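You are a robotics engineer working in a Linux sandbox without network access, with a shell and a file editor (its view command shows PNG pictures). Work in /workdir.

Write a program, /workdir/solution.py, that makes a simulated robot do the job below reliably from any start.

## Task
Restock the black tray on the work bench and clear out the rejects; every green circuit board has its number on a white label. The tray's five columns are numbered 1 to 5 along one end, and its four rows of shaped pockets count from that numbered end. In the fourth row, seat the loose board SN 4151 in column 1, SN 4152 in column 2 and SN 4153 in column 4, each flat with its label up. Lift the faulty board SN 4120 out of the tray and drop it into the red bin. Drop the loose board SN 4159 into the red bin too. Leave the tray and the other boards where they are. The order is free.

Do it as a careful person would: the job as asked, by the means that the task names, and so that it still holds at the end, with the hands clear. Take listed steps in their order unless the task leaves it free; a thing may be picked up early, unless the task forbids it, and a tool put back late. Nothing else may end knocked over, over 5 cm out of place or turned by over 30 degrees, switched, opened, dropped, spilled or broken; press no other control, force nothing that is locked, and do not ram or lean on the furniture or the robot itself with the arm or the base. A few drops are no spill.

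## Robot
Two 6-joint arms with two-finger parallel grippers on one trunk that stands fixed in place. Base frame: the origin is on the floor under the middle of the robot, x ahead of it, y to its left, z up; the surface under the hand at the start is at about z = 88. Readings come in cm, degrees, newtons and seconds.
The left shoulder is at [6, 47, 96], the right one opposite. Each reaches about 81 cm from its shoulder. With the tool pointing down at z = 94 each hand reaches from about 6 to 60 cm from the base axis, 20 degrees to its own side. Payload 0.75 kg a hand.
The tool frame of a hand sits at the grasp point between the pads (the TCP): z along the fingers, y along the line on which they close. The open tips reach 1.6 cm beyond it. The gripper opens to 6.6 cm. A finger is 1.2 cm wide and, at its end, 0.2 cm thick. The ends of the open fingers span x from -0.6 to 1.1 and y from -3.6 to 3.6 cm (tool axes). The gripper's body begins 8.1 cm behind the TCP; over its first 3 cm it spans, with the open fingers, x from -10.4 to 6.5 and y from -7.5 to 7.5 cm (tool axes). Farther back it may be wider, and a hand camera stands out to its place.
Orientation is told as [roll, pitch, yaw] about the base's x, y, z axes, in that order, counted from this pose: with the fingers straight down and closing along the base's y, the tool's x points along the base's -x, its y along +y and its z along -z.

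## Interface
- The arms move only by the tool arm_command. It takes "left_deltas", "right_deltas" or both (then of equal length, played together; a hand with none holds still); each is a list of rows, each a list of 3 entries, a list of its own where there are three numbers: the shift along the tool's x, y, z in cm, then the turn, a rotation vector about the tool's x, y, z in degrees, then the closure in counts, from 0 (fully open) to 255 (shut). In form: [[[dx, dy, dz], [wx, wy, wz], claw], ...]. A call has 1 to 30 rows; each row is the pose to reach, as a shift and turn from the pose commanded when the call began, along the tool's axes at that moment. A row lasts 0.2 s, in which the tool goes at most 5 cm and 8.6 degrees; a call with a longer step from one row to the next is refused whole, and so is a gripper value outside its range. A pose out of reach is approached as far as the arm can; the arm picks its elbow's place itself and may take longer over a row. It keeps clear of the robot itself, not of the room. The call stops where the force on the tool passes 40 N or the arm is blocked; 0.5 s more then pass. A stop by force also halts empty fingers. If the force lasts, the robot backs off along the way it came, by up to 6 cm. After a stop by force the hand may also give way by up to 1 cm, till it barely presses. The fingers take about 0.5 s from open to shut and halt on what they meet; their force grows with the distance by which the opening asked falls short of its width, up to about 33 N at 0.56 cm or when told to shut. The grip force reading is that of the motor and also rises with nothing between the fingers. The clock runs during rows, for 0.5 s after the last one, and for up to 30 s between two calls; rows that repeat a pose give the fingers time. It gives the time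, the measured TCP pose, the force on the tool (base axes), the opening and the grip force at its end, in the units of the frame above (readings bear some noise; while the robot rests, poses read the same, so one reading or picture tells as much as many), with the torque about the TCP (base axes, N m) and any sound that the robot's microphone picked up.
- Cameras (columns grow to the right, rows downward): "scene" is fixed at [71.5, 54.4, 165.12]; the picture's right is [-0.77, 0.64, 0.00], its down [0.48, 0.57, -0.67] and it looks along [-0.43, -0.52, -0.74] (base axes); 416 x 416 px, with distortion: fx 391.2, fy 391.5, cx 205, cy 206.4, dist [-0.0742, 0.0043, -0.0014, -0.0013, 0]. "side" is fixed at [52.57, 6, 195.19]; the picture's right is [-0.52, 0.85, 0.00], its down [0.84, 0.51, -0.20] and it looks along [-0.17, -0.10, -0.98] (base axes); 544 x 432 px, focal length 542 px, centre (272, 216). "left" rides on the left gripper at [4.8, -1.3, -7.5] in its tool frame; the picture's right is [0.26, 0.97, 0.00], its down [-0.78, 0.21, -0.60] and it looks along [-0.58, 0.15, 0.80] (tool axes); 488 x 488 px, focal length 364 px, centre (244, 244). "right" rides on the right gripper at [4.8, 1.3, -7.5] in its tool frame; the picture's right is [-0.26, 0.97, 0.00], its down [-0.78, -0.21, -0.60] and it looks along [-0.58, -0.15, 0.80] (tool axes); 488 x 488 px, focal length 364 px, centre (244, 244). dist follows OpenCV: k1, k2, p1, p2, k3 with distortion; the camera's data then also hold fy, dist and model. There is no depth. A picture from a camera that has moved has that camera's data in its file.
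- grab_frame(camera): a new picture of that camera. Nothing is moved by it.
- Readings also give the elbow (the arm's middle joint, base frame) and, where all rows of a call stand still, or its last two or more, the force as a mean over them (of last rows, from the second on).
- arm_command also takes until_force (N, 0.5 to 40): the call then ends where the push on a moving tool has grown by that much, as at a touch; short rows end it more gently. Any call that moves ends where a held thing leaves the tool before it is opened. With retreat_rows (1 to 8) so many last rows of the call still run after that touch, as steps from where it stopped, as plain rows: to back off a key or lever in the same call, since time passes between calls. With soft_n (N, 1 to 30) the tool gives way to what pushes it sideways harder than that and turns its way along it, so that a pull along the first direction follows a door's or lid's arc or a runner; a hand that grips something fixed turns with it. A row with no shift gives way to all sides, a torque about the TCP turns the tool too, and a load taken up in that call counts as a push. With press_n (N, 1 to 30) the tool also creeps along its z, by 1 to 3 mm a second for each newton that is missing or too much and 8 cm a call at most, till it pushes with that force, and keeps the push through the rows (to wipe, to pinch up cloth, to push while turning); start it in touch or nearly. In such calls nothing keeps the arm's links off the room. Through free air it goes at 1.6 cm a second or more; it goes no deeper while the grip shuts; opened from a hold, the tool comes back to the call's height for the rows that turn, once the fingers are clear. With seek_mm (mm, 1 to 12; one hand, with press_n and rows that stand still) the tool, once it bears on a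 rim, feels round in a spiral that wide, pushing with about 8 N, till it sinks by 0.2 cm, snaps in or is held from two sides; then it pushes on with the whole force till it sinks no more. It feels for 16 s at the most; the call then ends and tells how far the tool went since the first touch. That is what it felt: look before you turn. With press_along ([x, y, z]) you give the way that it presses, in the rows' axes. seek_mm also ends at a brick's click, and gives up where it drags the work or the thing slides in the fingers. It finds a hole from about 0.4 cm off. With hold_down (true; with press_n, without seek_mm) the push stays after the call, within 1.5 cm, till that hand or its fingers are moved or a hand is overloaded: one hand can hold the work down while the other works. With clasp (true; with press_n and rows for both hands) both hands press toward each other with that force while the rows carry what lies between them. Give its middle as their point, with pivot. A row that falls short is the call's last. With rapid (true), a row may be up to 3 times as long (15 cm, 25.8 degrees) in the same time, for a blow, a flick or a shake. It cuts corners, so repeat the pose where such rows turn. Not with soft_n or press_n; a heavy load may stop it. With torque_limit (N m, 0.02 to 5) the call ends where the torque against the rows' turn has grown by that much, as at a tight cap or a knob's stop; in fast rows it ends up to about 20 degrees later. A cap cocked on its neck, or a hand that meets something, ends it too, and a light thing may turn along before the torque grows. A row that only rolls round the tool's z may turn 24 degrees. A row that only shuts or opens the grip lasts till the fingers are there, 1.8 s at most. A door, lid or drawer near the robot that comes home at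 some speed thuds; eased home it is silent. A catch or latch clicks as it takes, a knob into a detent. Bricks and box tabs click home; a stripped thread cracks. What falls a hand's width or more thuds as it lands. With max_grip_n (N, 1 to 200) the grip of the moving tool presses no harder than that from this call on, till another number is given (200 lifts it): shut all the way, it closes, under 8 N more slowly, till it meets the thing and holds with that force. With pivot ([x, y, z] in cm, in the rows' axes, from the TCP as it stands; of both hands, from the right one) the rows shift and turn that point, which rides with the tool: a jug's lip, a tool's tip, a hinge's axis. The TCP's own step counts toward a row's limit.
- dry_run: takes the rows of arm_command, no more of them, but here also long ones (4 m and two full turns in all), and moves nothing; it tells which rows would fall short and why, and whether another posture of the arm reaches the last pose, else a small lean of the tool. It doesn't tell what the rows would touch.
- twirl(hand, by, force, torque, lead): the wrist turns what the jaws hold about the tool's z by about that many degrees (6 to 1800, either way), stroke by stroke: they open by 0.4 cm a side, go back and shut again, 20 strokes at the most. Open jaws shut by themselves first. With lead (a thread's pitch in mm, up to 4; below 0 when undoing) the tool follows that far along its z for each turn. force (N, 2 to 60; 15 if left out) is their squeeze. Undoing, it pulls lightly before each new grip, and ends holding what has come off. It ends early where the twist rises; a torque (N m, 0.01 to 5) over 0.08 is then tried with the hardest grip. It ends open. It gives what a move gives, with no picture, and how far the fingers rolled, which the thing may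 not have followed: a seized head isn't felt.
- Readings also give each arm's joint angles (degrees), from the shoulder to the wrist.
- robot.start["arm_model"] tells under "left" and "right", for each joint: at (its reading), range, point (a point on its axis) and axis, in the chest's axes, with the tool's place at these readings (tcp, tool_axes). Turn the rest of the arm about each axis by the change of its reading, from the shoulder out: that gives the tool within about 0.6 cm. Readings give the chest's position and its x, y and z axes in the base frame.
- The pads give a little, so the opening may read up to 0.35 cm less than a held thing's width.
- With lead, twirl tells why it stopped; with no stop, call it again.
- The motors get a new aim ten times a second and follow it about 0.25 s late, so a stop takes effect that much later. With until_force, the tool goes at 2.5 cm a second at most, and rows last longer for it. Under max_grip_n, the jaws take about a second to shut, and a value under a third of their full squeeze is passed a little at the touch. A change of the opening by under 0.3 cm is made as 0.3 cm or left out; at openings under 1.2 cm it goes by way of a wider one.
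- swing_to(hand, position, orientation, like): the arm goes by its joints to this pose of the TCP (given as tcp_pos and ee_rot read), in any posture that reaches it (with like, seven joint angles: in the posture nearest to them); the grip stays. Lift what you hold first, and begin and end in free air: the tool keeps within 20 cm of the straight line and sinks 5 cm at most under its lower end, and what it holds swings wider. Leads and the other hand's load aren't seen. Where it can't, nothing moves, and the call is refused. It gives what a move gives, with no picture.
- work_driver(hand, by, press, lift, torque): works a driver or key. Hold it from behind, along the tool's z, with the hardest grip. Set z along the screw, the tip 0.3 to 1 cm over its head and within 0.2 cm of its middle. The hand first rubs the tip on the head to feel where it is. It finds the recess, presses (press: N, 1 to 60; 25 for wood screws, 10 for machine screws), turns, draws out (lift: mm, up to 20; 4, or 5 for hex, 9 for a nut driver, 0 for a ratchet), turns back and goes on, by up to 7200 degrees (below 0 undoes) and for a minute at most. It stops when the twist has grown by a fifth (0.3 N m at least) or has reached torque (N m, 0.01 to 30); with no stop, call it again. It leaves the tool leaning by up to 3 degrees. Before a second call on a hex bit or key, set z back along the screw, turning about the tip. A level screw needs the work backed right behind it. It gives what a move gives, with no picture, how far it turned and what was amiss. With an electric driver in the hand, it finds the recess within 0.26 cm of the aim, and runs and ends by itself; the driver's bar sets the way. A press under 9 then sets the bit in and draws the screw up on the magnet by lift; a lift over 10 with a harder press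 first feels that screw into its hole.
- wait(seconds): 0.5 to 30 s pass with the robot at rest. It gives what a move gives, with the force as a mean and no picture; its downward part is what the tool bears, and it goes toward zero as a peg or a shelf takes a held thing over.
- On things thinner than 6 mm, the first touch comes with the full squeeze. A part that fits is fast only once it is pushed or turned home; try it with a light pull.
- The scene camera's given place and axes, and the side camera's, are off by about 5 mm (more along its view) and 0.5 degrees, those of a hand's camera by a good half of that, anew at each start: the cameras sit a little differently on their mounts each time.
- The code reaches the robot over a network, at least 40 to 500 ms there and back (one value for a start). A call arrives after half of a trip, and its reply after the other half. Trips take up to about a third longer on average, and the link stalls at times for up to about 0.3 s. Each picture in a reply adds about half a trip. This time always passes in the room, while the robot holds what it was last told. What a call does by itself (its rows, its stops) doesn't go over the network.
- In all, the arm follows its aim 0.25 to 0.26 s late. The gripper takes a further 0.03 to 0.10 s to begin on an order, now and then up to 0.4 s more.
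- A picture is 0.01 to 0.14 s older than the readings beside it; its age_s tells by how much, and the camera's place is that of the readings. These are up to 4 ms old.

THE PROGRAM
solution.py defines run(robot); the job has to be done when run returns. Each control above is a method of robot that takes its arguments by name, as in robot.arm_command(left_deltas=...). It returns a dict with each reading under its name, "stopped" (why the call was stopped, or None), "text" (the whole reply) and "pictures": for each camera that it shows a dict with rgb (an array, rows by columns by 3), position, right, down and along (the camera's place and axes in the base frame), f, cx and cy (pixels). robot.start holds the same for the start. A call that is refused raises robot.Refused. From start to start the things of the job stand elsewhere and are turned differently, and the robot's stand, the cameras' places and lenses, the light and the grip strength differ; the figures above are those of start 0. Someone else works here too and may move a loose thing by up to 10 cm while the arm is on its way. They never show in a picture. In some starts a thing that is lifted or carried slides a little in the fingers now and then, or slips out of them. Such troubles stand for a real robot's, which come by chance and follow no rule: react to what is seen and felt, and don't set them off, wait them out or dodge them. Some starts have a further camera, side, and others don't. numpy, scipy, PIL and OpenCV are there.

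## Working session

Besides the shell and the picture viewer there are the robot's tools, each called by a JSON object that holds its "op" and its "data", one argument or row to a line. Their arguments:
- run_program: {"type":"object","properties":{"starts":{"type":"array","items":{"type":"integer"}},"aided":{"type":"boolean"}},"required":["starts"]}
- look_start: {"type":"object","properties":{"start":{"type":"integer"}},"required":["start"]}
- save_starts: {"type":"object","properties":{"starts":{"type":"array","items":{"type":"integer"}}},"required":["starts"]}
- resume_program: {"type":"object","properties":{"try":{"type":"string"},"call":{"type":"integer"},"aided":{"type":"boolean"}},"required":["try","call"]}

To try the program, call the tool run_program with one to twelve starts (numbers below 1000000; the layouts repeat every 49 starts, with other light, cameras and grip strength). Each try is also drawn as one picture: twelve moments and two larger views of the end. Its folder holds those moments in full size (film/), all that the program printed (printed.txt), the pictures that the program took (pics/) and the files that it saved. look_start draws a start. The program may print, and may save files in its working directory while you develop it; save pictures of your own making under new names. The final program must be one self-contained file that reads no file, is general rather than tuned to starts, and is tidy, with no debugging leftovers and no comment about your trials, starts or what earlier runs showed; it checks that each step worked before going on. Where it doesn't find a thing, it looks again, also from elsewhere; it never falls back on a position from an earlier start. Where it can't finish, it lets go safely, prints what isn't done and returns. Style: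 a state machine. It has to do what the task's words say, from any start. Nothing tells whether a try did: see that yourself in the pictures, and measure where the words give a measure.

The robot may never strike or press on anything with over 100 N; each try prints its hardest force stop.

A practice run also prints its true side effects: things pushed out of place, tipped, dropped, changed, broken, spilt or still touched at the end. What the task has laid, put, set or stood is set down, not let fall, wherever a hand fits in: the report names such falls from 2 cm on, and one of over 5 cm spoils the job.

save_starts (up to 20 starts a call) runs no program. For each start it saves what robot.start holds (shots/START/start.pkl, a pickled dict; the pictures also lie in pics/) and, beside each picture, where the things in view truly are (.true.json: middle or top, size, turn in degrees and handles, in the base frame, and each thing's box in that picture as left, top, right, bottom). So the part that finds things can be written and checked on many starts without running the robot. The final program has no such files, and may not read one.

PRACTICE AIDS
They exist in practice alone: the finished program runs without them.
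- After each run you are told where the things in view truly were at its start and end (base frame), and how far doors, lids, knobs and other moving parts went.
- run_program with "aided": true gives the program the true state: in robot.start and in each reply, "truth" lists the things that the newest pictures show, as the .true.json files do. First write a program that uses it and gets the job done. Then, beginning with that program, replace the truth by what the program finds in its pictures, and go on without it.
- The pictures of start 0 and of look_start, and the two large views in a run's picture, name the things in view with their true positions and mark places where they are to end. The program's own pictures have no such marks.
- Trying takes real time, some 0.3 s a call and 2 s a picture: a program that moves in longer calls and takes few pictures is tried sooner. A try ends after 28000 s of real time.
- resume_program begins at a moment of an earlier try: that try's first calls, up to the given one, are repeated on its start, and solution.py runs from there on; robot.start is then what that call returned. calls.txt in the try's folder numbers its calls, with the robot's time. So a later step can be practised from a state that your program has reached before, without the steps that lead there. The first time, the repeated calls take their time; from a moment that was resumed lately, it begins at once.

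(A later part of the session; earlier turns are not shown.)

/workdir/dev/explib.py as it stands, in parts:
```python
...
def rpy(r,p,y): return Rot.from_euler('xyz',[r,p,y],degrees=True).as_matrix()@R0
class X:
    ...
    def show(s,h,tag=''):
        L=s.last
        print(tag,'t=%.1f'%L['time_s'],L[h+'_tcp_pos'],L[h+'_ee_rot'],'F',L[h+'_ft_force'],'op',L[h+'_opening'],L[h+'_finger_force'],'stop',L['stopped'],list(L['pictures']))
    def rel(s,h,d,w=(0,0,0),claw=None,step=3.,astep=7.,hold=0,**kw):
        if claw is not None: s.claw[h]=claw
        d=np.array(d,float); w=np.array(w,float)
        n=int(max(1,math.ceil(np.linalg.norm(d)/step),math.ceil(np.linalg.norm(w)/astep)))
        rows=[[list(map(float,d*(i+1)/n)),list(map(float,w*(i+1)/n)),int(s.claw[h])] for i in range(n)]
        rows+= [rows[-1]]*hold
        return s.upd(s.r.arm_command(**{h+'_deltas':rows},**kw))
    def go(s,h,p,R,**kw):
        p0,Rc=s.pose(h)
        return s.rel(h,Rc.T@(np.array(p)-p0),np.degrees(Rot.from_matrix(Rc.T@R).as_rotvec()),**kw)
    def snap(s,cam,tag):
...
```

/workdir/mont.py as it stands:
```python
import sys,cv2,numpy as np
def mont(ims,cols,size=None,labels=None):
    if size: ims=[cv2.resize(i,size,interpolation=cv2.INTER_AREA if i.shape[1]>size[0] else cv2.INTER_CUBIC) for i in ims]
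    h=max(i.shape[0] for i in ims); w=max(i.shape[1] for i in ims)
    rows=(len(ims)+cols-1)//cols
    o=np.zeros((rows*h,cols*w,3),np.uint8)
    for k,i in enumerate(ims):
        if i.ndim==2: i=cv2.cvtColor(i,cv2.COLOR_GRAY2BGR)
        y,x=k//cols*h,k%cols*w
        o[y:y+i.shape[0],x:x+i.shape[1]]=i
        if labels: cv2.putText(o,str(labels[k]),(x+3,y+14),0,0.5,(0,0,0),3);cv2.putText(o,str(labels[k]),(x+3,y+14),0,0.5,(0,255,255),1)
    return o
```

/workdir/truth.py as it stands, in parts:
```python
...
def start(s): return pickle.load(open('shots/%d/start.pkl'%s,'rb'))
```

```bash
cd /workdir; cat > snaps.py <<'E'
import glob,pickle,cv2,sys
from mont import mont
def load(run,pat='*'):
    return [pickle.load(open(f,'rb')) for f in sorted(glob.glob('runs/%s*/s[0-9][0-9][0-9]_%s.pkl'%(run,pat)))]
def bgr(s): return cv2.cvtColor(s['pic']['rgb'],cv2.COLOR_RGB2BGR)
if __name__=='__main__':
    S=load(sys.argv[1]); 
    if len(sys.argv)>2: S=S[int(sys.argv[2]):int(sys.argv[3])]
    cv2.imwrite('v/a.png',mont([bgr(s) for s in S],4,labels=[s['tag'] for s in S]))
E
python3 snaps.py 003
```

```text
(no output)
```

View /workdir/v/a.png

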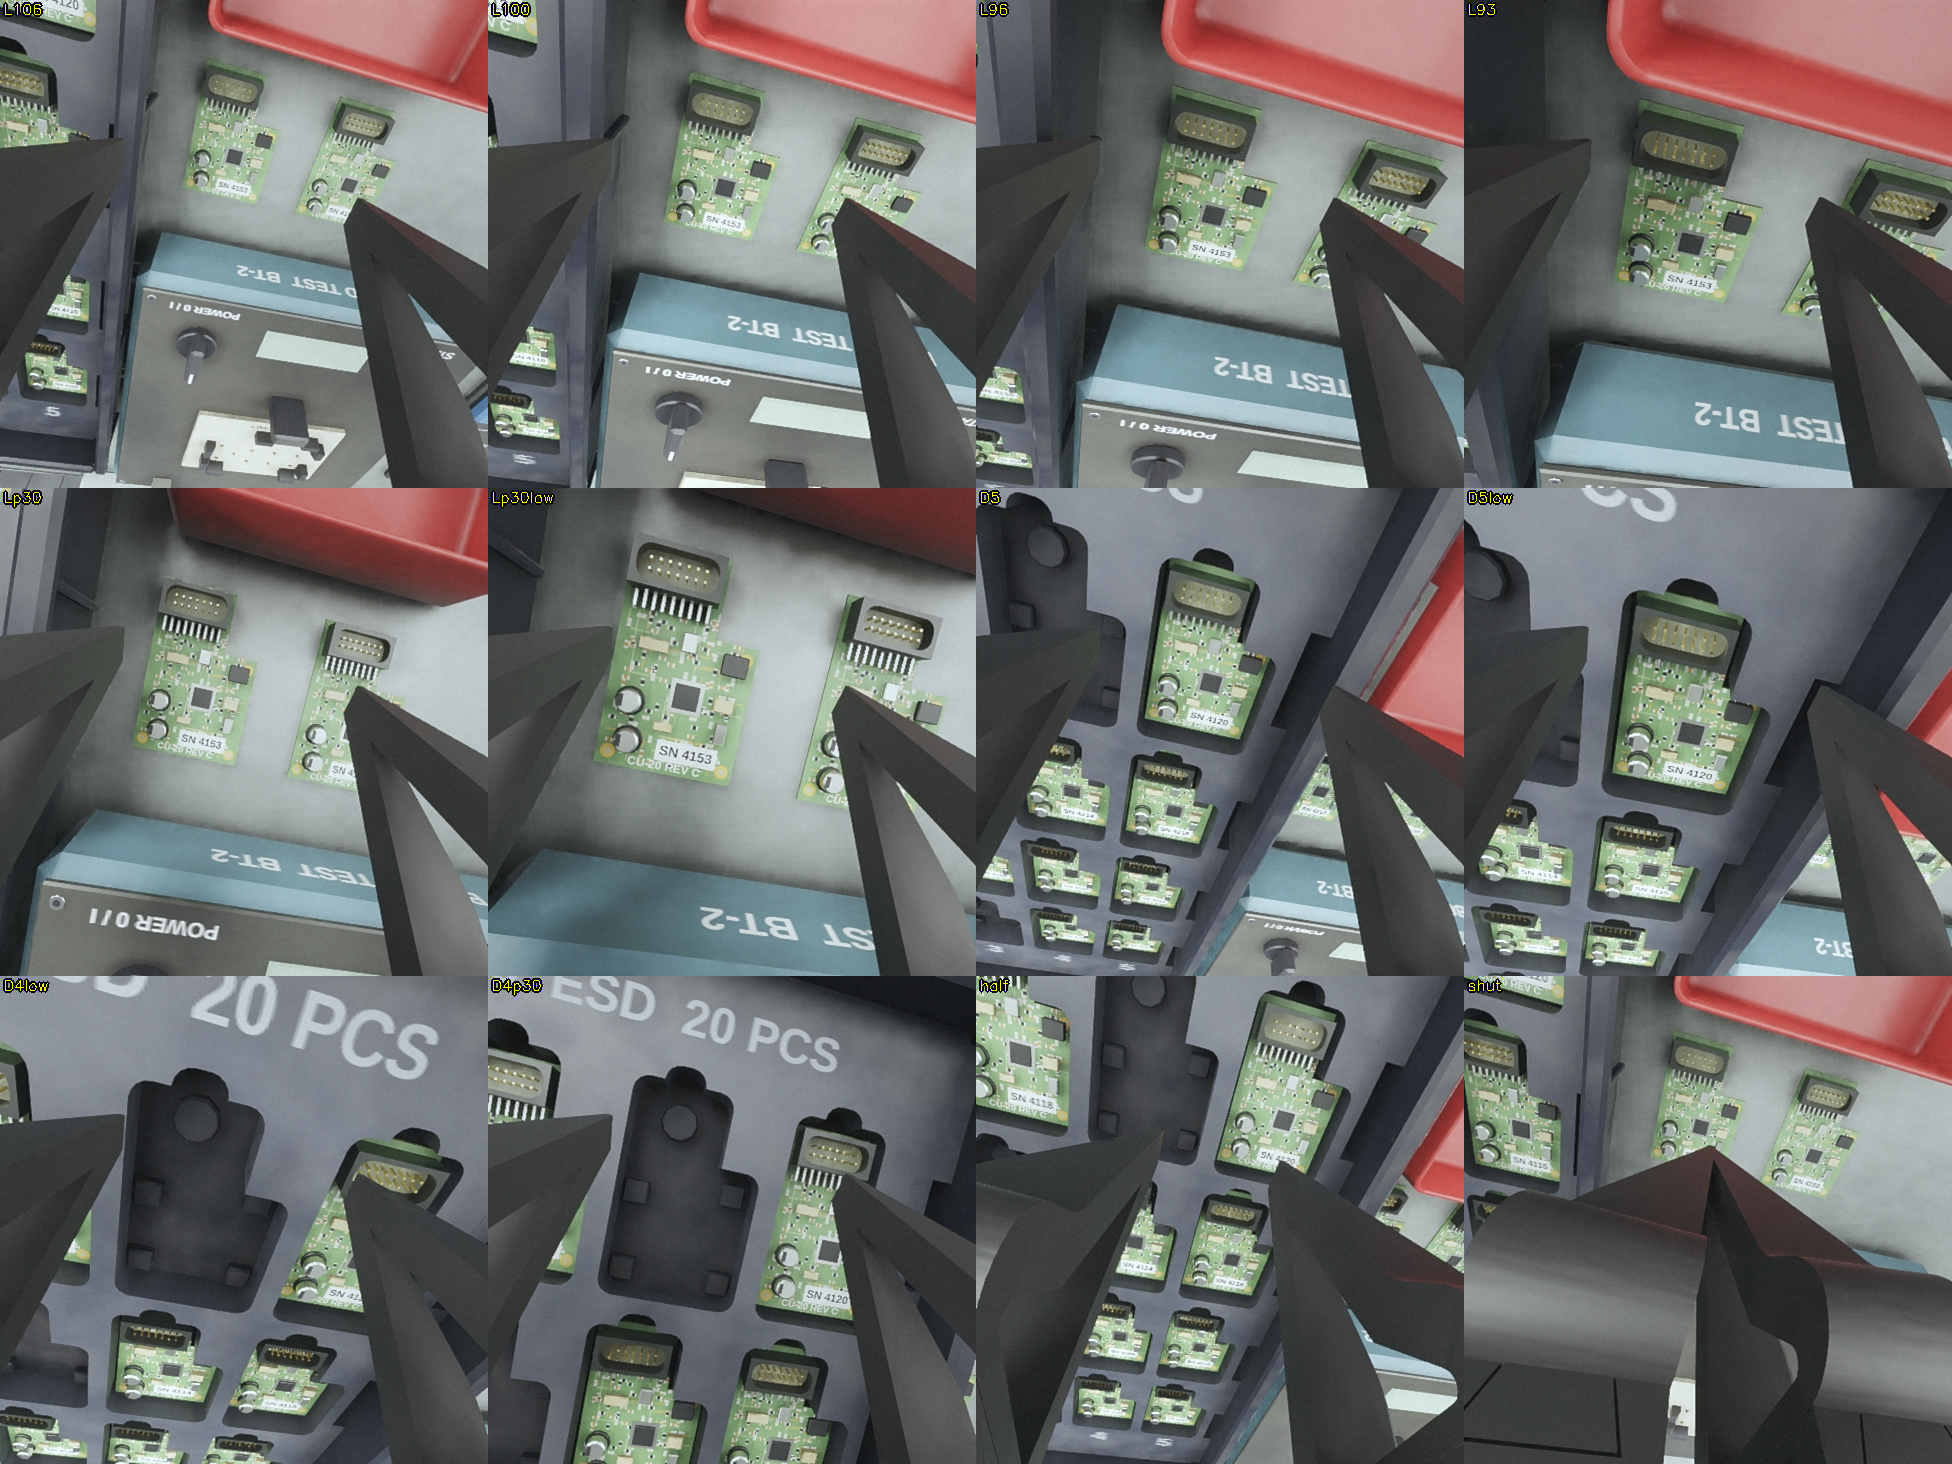

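```bash
cd /workdir; cat >> dev/explib.py <<'E'
CAMP={'left':np.array([4.8,-1.3,-7.5]),'right':np.array([4.8,1.3,-7.5])}
def camR(robot,h):
    p=robot.start['pictures'][h]; Rc=np.array([p['right'],p['down'],p['along']]).T
    Rt=rpy(*robot.start[h+'_ee_rot'])
    return Rt.T@Rc, Rt.T@(p['position']-np.array(robot.start[h+'_tcp_pos']))
def aim(robot,h,R,pt,dist):
    Rc,pc=camR(robot,h)
    return np.array(pt)-R@(pc+Rc[:,2]*dist)
E
cat > dev/e2.py <<'E'
def run(robot):
    x=X(robot)
    h='right'
    print(camR(robot,'left'),camR(robot,'right'))
    b=np.array([40.4,-39.2,88.2])
    x.go(h,[36,-39,108],rpy(0,0,0),hold=3); x.show(h); x.snap(h,'far')
    for yaw,pitch,d in [(29,30,18),(29,33,15),(20,33,14),(40,20,15),(29,0,17),(-20,25,16),(-61,25,16),(-61,0,17),(-20,10,17),(60,25,17),(119,25,17),(119,0,18),(170,25,18)]:
        R=rpy(0,pitch,yaw)
        for i in range(2): x.go(h,aim(robot,h,R,b,d),R,hold=3)
        x.show(h); x.snap(h,'B%d_%d_%d'%(yaw,pitch,d))
    x.go(h,[38,-38,104],rpy(0,0,90),hold=3)
    R=rpy(0,0,0)
    x.go(h,aim(robot,h,R,b,19),R,hold=3)
    x.show(h); x.snap(h,'st0')
    for ax in range(3):
        for k,sg in enumerate([1,1,1,1,-1,-1,-1,-1]):
            d=np.zeros(3); d[ax]=0.15*sg
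            x.rel(h,d,hold=1); x.show(h,'ax%d %d'%(ax,sg))
            if k%2: x.snap(h,'st%d_%d'%(ax,k))
    x.go(h,[30,-20,108],rpy(0,0,0),hold=3)
    # the left gripper seen by the right camera
    x.go('left',[36,8,108],rpy(0,0,0),claw=170,hold=3); x.show('left')
    R=rpy(0,-45,90)
    x.go(h,[36,-20,110],rpy(0,0,90),hold=0)
    for i in range(2): x.go(h,aim(robot,h,R,[36,8,112],27),R,hold=3)
    x.show(h); x.snap(h,'fingA')
    x.go('left',[36,8,108],rpy(0,0,-90),hold=3); x.show('left'); x.snap(h,'fingB'); x.snap('left','fingBown')
    x.go('left',[36,8,108],rpy(0,0,-90),claw=0,hold=3); x.show('left'); x.snap(h,'fingC')
    x.snap('scene','sceneC')
E
cat dev/explib.py dev/e2.py > solution.py
```

```text
(no output)
```

{"op": "run_program", "data": {
  "starts": [0]
}}

```text
start 0: the program ran to its end; ended at 135 s after 92 calls; force stops 0; side effects: none; picture: runs/004_start0/film.png
truly, at the start (base frame, cm): circuit board middle [47.9, -28.1, 88.7], turned 88.0 degrees; bench tray pocket D1 top [32.6, -15.1, 91.1], turned 90.0 degrees; circuit board middle [40.4, -39.2, 88.7], turned 119.0 degrees; bench tray pocket D2 top [32.6, -7.8, 91.2], turned 90.0 degrees; circuit board middle [42.0, 25.6, 88.7], turned 90.0 degrees; bench tray pocket D4 top [32.6, 6.9, 91.3], turned 90.0 degrees; circuit board middle [32.6, 14.3, 92.0], turned 90.0 degrees; rework bin middle [29.5, 30.6, 91.0], turned -90.0 degrees; circuit board middle [42.0, 34.6, 88.7], turned 90.0 degrees; circuit board middle [32.6, -0.4, 91.9], turned 89.0 degrees; circuit board middle [43.9, -7.8, 91.9], turned 90.0 degrees; circuit board middle [43.8, 14.2, 92.0], turned 90.0 degrees; circuit board middle [43.8, 6.9, 92.0], turned 90.0 degrees; bench tray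 middle [50.0, -0.4, 91.9], turned 90.0 degrees; tester power switch middle [54.7, 26.0, 96.6], turned to 0.0 degrees (shut 0.0, open 90.0); circuit board middle [55.0, 14.2, 92.0], turned 90.0 degrees
truly, at the end (base frame, cm): circuit board middle [47.9, -28.1, 88.7], turned 88.0 degrees; bench tray pocket D1 top [32.6, -15.1, 91.1], turned 90.0 degrees; circuit board middle [40.4, -39.2, 88.7], turned 119.0 degrees; bench tray pocket D2 top [32.6, -7.8, 91.2], turned 90.0 degrees; circuit board middle [42.0, 25.6, 88.7], turned 90.0 degrees; bench tray pocket D4 top [32.6, 6.9, 91.3], turned 90.0 degrees; circuit board middle [32.6, 14.3, 92.0], turned 90.0 degrees; rework bin middle [29.5, 30.6, 91.0], turned -90.0 degrees; circuit board middle [42.0, 34.6, 88.7], turned 90.0 degrees; circuit board middle [43.8, 6.9, 92.0], turned 90.0 degrees; circuit board middle [43.8, 14.2, 92.0], turned 90.0 degrees; circuit board middle [32.6, -0.4, 91.9], turned 89.0 degrees; circuit board middle [43.9, -7.8, 91.9], turned 90.0 degrees; bench tray middle [50.0, -0.4, 91.9], turned 90.0 degrees; circuit board middle [55.0, 6.9, 92.0], turned 90.0 degrees; circuit board middle [55.0, 14.2, 92.0], turned 90.0 degrees
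truly, parts that move: tester power switch turns from 0 (shut) to 90 (open) degrees: 0 at the start, 0 to 0 on the way, 0 at the end; drive switch turns from 0 (shut) to 90 (open) degrees: 0 at the start, 0 to 0 on the way, 0 at the end; white near button slides from 0 (shut) to 4 (open) mm: -0 at the start, -0 to -0 on the way, -0 at the end; black far button slides from 0 (shut) to 4 (open) mm: -0 at the start, -0 to -0 on the way, -0 at the end; clamp switch turns from 0 (shut) to 90 (open) degrees: 0 at the start, 0 to 0 on the way, 0 at the end; red stop button slides from 0 (shut) to 7 (open) mm: 0 at the start, 0 to 0 on the way, 0 at the end
.7, -0.3] F [13.8, 4.6, 2.2] op 6.6 0.1 stop None []
ax0 1 t=81.1 [34.06, -37.49, 95.56] [-0.3, 0.6, -0.2] F [12.8, 3.1, 2.2] op 6.6 0.1 stop None []
ax0 -1 t=83.0 [34.04, -37.5, 95.54] [-0.3, 0.6, -0.2] F [4.0, 2.3, -1.7] op 6.6 0.1 stop None []
ax0 -1 t=84.2 [34.05, -37.5, 95.55] [-0.3, 0.6, -0.2] F [4.3, 1.0, -2.1] op 6.6 0.2 stop None []
ax0 -1 t=86.0 [34.06, -37.57, 95.56] [-0.3, 0.6, -0.3] F [-4.9, -0.6, -4.5] op 6.6 0.1 stop None []
ax0 -1 t=87.2 [34.22, -37.53, 95.73] [-0.2, 0.3, -0.3] F [-7.3, -1.0, -6.8] op 6.6 0.0 stop None []
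ax1 1 t=89.0 [34.3, -37.51, 95.78] [-0.2, 0.2, -0.3] F [-7.4, -3.3, -6.2] op 6.6 0.0 stop None []
ax1 1 t=90.3 [34.3, -37.4, 95.8] [-0.1, 0.1, -0.2] F [-6.5, -4.0, -4.8] op 6.6 0.2 stop None []
ax1 1 t=92.1 [34.29, -37.25, 95.86] [-0.1, 0.0, -0.2] F [-8.1, -4.4, -4.5] op 6.6 0.0 stop None []
ax1 1 t=93.4 [34.27, -37.05, 95.87] [-0.1, 0.0, -0.2] F [-7.8, -5.2, -3.3] op 6.6 0.0 stop None []
ax1 -1 t=95.1 [34.31, -37.04, 95.9] [-0.1, -0.1, -0.2] F [-4.9, -0.4, -1.4] op 6.6 0.0 stop None []
ax1 -1 t=96.4 [34.34, -37.12, 95.93] [-0.1, -0.1, -0.3] F [-4.0, -0.1, -1.8] op 6.6 0.0 stop None []
ax1 -1 t=98.1 [34.4, -37.27, 95.94] [-0.1, -0.1, -0.3] F [-1.0, 1.9, -0.4] op 6.6 0.0 stop None []
ax1 -1 t=99.4 [34.43, -37.37, 95.94] [-0.1, -0.1, -0.3] F [0.6, 1.8, 1.2] op 6.6 0.0 stop None []
ax2 1 t=101.3 [34.48, -37.43, 95.91] [-0.1, -0.2, -0.3] F [4.7, 2.6, 4.4] op 6.6 0.0 stop None []
ax2 1 t=102.6 [34.49, -37.46, 95.89] [0.0, -0.3, -0.3] F [5.4, 2.1, 5.7] op 6.6 0.1 stop None []
ax2 1 t=104.3 [34.5, -37.45, 95.75] [0.0, -0.4, -0.3] F [4.7, 3.0, 5.2] op 6.6 0.0 stop None []
ax2 1 t=105.6 [34.53, -37.43, 95.72] [0.1, -0.5, -0.3] F [1.8, 1.3, 5.9] op 6.6 0.0 stop None []
ax2 -1 t=107.5 [34.51, -37.47, 95.68] [0.1, -0.5, -0.3] F [1.2, 1.8, 3.1] op 6.6 0.1 stop None []
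ax2 -1 t=108.8 [34.48, -37.49, 95.67] [0.0, -0.4, -0.4] F [-4.0, -0.9, -2.5] op 6.6 0.1 stop None []
ax2 -1 t=110.6 [34.37, -37.52, 95.67] [-0.1, 0.0, -0.4] F [-5.4, -2.4, -4.3] op 6.6 0.0 stop None []
ax2 -1 t=111.8 [34.32, -37.55, 95.7] [-0.2, 0.1, -0.4] F [-6.7, -1.4, -6.5] op 6.6 0.0 stop None []
 t=118.0 [35.91, 8.37, 108.39] [-0.1, 0.0, -0.2] F [-16.2, 21.0, -12.9] op 2.2 0.1 stop None []
 t=125.9 [33.1, -9.59, 114.43] [-0.3, -45.1, 90.7] F [13.8, 10.1, 7.7] op 6.6 0.1 stop None []
 t=130.5 [36.07, 7.85, 107.87] [0.1, 0.1, -89.2] F [-9.9, 13.6, -7.7] op 2.2 0.1 stop None []
 t=133.3 [36.07, 7.78, 107.68] [-0.1, 0.0, -90.6] F [6.1, -7.4, 7.3] op 6.6 0.1 stop None []
```

```bash
cd /workdir; head -32 runs/004_start0/printed.txt | cut -c1-150; python3 -c "
from snaps import *
S=load('004'); S=[s for s in S if not s['tag'].startswith('st')]
cv2.imwrite('v/a.png',mont([bgr(s) for s in S],5,size=(390,390),labels=[s['tag'] for s in S]))
"
```

```text
(array([[ 2.55433587e-01, -7.76030649e-01, -5.76726803e-01],
       [ 9.66889281e-01,  2.05272528e-01,  1.52000933e-01],
       [ 3.74938413e-04, -5.96402859e-01,  8.02648267e-01]]), array([ 4.896857  , -1.16355656, -7.44489944])) (array([[-2.56870970e-01, -7.75187027e-0
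       [ 9.66516861e-01, -2.06470082e-01, -1.52908624e-01],
       [-7.01002054e-04, -5.97048505e-01,  8.02217748e-01]]), array([ 4.7698811 ,  1.22703684, -7.47243032]))
 t=3.5 [36.16, -38.85, 107.6] [0.5, 1.0, -0.1] F [13.0, 4.9, 7.6] op 6.6 0.0 stop None []
 t=8.4 [38.43, -38.6, 97.01] [0.0, 30.3, 29.2] F [-15.6, -5.0, -4.2] op 6.6 0.0 stop None []
 t=12.2 [39.31, -38.56, 94.0] [0.0, 33.0, 29.2] F [-15.9, -4.2, -1.8] op 6.6 0.0 stop None []
 t=16.3 [39.38, -38.59, 93.15] [-0.2, 33.1, 19.7] F [-12.2, -3.1, -0.2] op 6.6 0.1 stop None []
 t=20.7 [38.16, -39.74, 93.8] [0.2, 19.6, 40.4] F [15.5, 4.9, 0.7] op 6.6 0.1 stop None []
 t=25.1 [35.34, -40.43, 94.41] [-0.1, -0.2, 28.9] F [10.5, 2.4, -0.2] op 6.6 0.1 stop None []
 t=30.4 [39.14, -37.51, 94.93] [0.1, 25.0, -20.4] F [-15.6, -1.5, -3.4] op 6.6 0.1 stop None []
 t=35.3 [40.65, -37.02, 95.01] [-0.2, 25.0, -61.3] F [16.6, 0.6, -0.6] op 6.6 0.0 stop None []
 t=39.8 [39.13, -34.18, 94.39] [-0.1, -0.2, -61.3] F [11.3, 3.6, 0.1] op 6.6 0.0 stop None []
 t=45.0 [37.26, -36.55, 95.65] [0.4, 9.5, -19.8] F [-10.9, -2.3, -4.8] op 6.6 0.1 stop None []
 t=51.0 [38.18, -40.26, 95.89] [0.0, 25.0, 60.3] F [4.2, 1.0, 4.5] op 6.6 0.1 stop None []
 t=56.6 [40.17, -41.68, 95.88] [-0.1, 25.0, 119.2] F [13.2, 6.7, 1.2] op 6.6 0.0 stop None []
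 t=61.0 [41.77, -44.89, 95.13] [0.0, -0.2, 118.9] F [-15.0, 1.3, -4.6] op 6.6 0.0 stop None []
 t=66.6 [42.26, -41.02, 96.88] [0.3, 25.3, 170.5] F [13.2, 1.9, 0.9] op 6.6 0.1 stop None []
 t=74.9 [34.68, -37.5, 95.72] [-0.3, 0.5, -0.2] F [12.0, 4.3, 4.4] op 6.6 0.1 stop None []
ax0 1 t=76.7 [34.5, -37.44, 95.63] [-0.3, 0.6, -0.3] F [14.6, 4.1, 1.5] op 6.6 0.0 stop None []
ax0 1 t=77.9 [34.35, -37.46, 95.56] [-0.3, 0.7, -0.3] F [14.1, 3.2, 1.9] op 6.6 0.0 stop None []
ax0 1 t=79.8 [34.19, -37.49, 95.52] [-0.3, 0.7, -0.3] F [13.8, 4.6, 2.2] op 6.6 0.1 stop None []
ax0 1 t=81.1 [34.06, -37.49, 95.56] [-0.3, 0.6, -0.2] F [12.8, 3.1, 2.2] op 6.6 0.1 stop None []
ax0 -1 t=83.0 [34.04, -37.5, 95.54] [-0.3, 0.6, -0.2] F [4.0, 2.3, -1.7] op 6.6 0.1 stop None []
ax0 -1 t=84.2 [34.05, -37.5, 95.55] [-0.3, 0.6, -0.2] F [4.3, 1.0, -2.1] op 6.6 0.2 stop None []
ax0 -1 t=86.0 [34.06, -37.57, 95.56] [-0.3, 0.6, -0.3] F [-4.9, -0.6, -4.5] op 6.6 0.1 stop None []
ax0 -1 t=87.2 [34.22, -37.53, 95.73] [-0.2, 0.3, -0.3] F [-7.3, -1.0, -6.8] op 6.6 0.0 stop None []
ax1 1 t=89.0 [34.3, -37.51, 95.78] [-0.2, 0.2, -0.3] F [-7.4, -3.3, -6.2] op 6.6 0.0 stop None []
ax1 1 t=90.3 [34.3, -37.4, 95.8] [-0.1, 0.1, -0.2] F [-6.5, -4.0, -4.8] op 6.6 0.2 stop None []
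ax1 1 t=92.1 [34.29, -37.25, 95.86] [-0.1, 0.0, -0.2] F [-8.1, -4.4, -4.5] op 6.6 0.0 stop None []
ax1 1 t=93.4 [34.27, -37.05, 95.87] [-0.1, 0.0, -0.2] F [-7.8, -5.2, -3.3] op 6.6 0.0 stop None []
```

View /workdir/v/a.png

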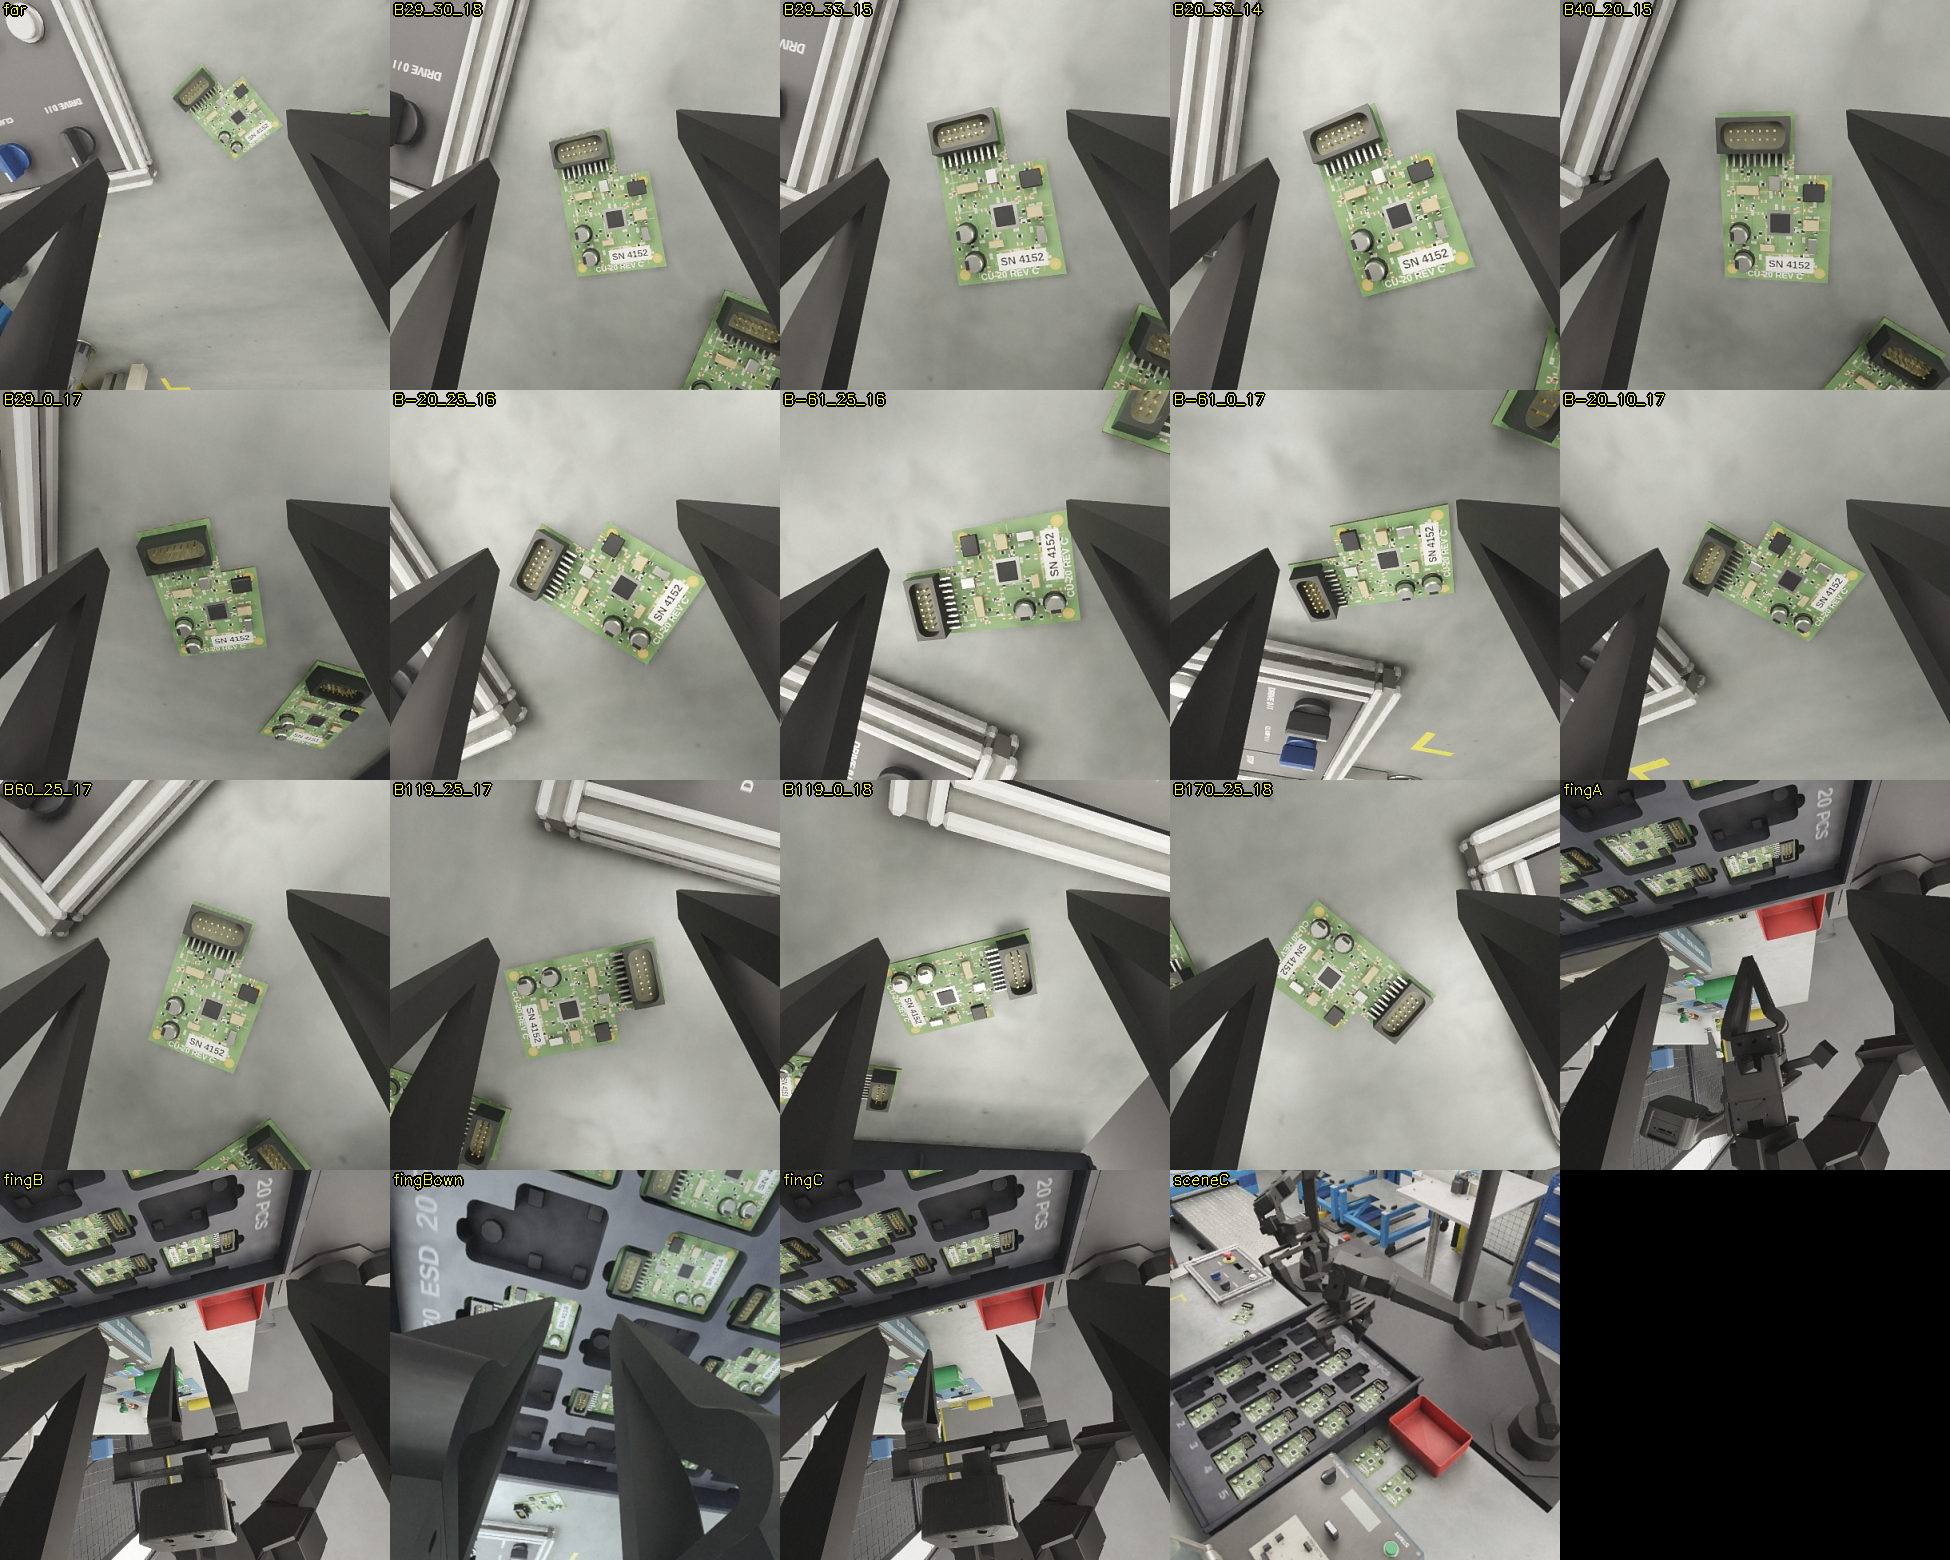

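```bash
cd /workdir; python3 -c "
from snaps import *
import numpy as np
S={s['tag']:s for s in load('004')}
def g(i): return (255*(i/255.)**0.55).astype(np.uint8)
a=cv2.resize(g(bgr(S['fingA']))[200:488,80:368],None,fx=3,fy=3,interpolation=cv2.INTER_CUBIC)
b=cv2.resize(g(bgr(S['fingC']))[190:478,120:408],None,fx=3,fy=3,interpolation=cv2.INTER_CUBIC)
c=cv2.resize(bgr(S['B20_33_14'])[110:398,130:418],None,fx=3,fy=3,interpolation=cv2.INTER_CUBIC)
d=cv2.resize(bgr(S['B119_0_18'])[140:356,120:336],None,fx=4,fy=4,interpolation=cv2.INTER_CUBIC)
cv2.imwrite('v/a.png',mont([a,b,c,d],2))
"
```

```text
(no output)
```

View /workdir/v/a.png

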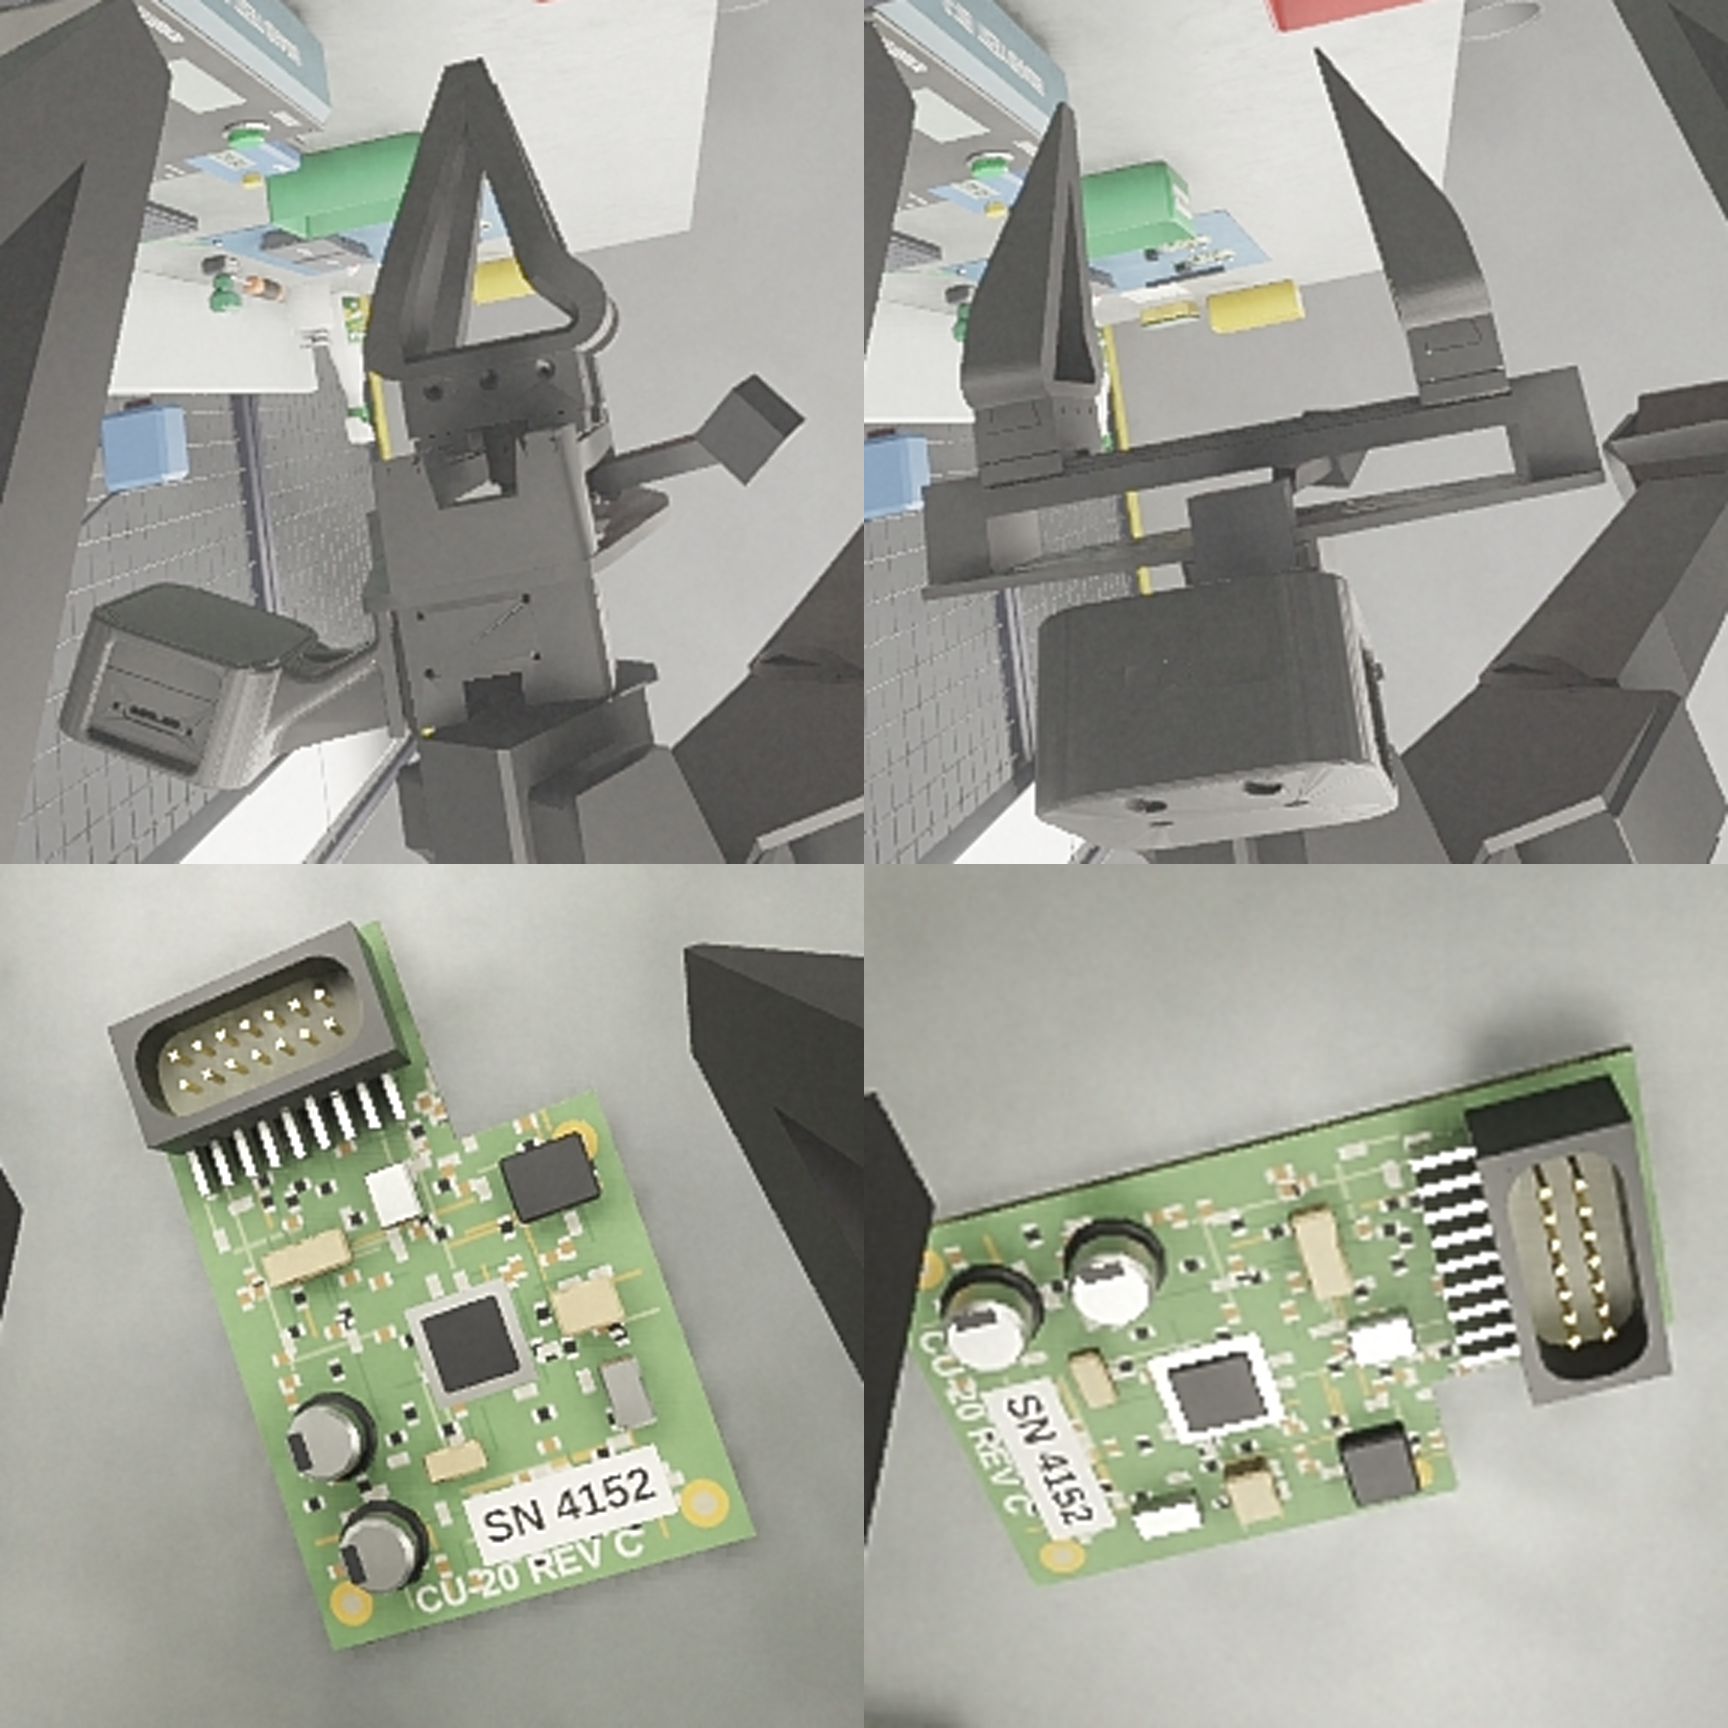

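```bash
cd /workdir; cat > dev/mkboard.py <<'E'
import sys; sys.path.insert(0,'/workdir')
from snaps import *
import numpy as np
from scipy.optimize import least_squares
from scipy.spatial.transform import Rotation as Rot
K=np.array([[363.7,0,243.5],[0,363.7,243.5],[0,0,1]])
S=[s for s in load('004') if s['tag'][0]=='B' or s['tag']=='st0']+[s for s in load('003') if s['tag'] in('Lp30low','L93','L96','Lp30')]
tags=[s['tag'] for s in S]
PP=30.
# template picture: col = Y, row = X
def A(pp,m=0.5): return np.array([[0,1/pp,-4.6-m+0.5/pp],[1/pp,0,-2.9-m+0.5/pp],[0,0,1]])
def size(pp,m=0.5): return int(round((5.8+2*m)*pp)),int(round((9.2+2*m)*pp))
def rect(im,H,pp=PP): return cv2.warpPerspective(im,H@A(pp),size(pp),flags=cv2.INTER_CUBIC|cv2.WARP_INVERSE_MAP)
c=np.array([[333,1650],[756,1535],[594,1092],[380,922]],float)-[0,864]; c=(c+0.5)/3-0.5+[130,110]
def Hof(p,h=0):
    R=Rot.from_rotvec(p[:3]).as_matrix(); return K@np.c_[R[:,0],R[:,1],p[3:6]+h*R[:,2]]
def pr(H,P): q=np.c_[P,np.ones(len(P))]@H.T; return q[:,:2]/q[:,2:]
ok,r,t=cv2.solvePnP(np.array([[4.6,-2.9,0],[4.6,2.9,0],[-1.4,2.9,0],[-4.6,1.0,0]]),c,K,None,flags=cv2.SOLVEPNP_IPPE)
p0=np.r_[r.ravel(),t.ravel()]; print(p0,pr(Hof(p0),np.array([[4.6,-2.9],[4.6,2.9],[-1.4,2.9],[-4.6,1.0]]))-c)
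ref=rect(bgr(S[tags.index('B20_33_14')]),Hof(p0))
sift=cv2.SIFT_create(contrastThreshold=0.02)
k0,d0=sift.detectAndCompute(cv2.cvtColor(ref,6),None)
poses=[]
for s in S:
    g=cv2.resize(cv2.cvtColor(bgr(s),6),None,fx=1.5,fy=1.5,interpolation=cv2.INTER_CUBIC)
    if s['cam']=='left': g[:,490:]=0
    k,d=sift.detectAndCompute(g,None)
    m=[a for a,b in cv2.BFMatcher().knnMatch(d0,d,k=2) if a.distance<0.8*b.distance]
    P=pr(A(PP),np.array([k0[a.queryIdx].pt for a in m])); q=(np.array([k[a.trainIdx].pt for a in m])+0.5)/1.5-0.5
    H,inl=cv2.findHomography(P,q,cv2.RANSAC,2.0); inl=inl.ravel()>0
    ok,r,t=cv2.solvePnP(np.c_[P[inl],np.zeros(inl.sum())],q[inl],K,None,flags=cv2.SOLVEPNP_IPPE)
    poses.append(np.r_[r.ravel(),t.ravel()]); print(s['tag'],inl.sum(),t.ravel().round(2))
pickle.dump((tags,poses),open('dev/poses0.pkl','wb'))
cv2.imwrite('v/a.png',mont([rect(bgr(s),Hof(p)) for s,p in zip(S,poses)],9,labels=tags))
E
python3 dev/mkboard.py
```

```text
[-2.35705614 -1.66809084  0.25617181  1.05206528  0.09031874 14.60413115] [[ 2.0688895  -2.14533037]
 [-0.64991943  3.03848244]
 [ 0.44875527  0.8914298 ]
 [-2.03873219 -1.45528323]]
B29_30_18 234 [ 1.41  0.49 18.6 ]
B29_33_15 316 [ 1.07  0.08 15.55]
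B20_33_14 485 [ 1.05  0.09 14.61]
B40_20_15 221 [ 1.03  0.4  15.55]
B29_0_17 92 [ 0.79  0.72 17.22]
B-20_25_16 292 [ 1.06 -0.16 16.12]
B-61_25_16 236 [ 0.72 -0.26 15.91]
B-61_0_17 143 [ 0.29 -1.02 16.72]
B-20_10_17 183 [ 0.95 -0.56 17.32]
B60_25_17 208 [ 1.12  0.93 17.82]
B119_25_17 190 [ 0.11  1.61 18.03]
B119_0_18 94 [-0.79  0.86 18.48]
B170_25_18 204 [-1.06  0.63 18.01]
st0 97 [ 1.09 -0.04 18.32]
L96 76 [-0.37 -2.51 18.83]
L93 79 [-0.83 -0.98 16.4 ]
Lp30 169 [-2.38 -3.03 19.94]
Lp30low 235 [-1.99 -2.59 15.06]
```

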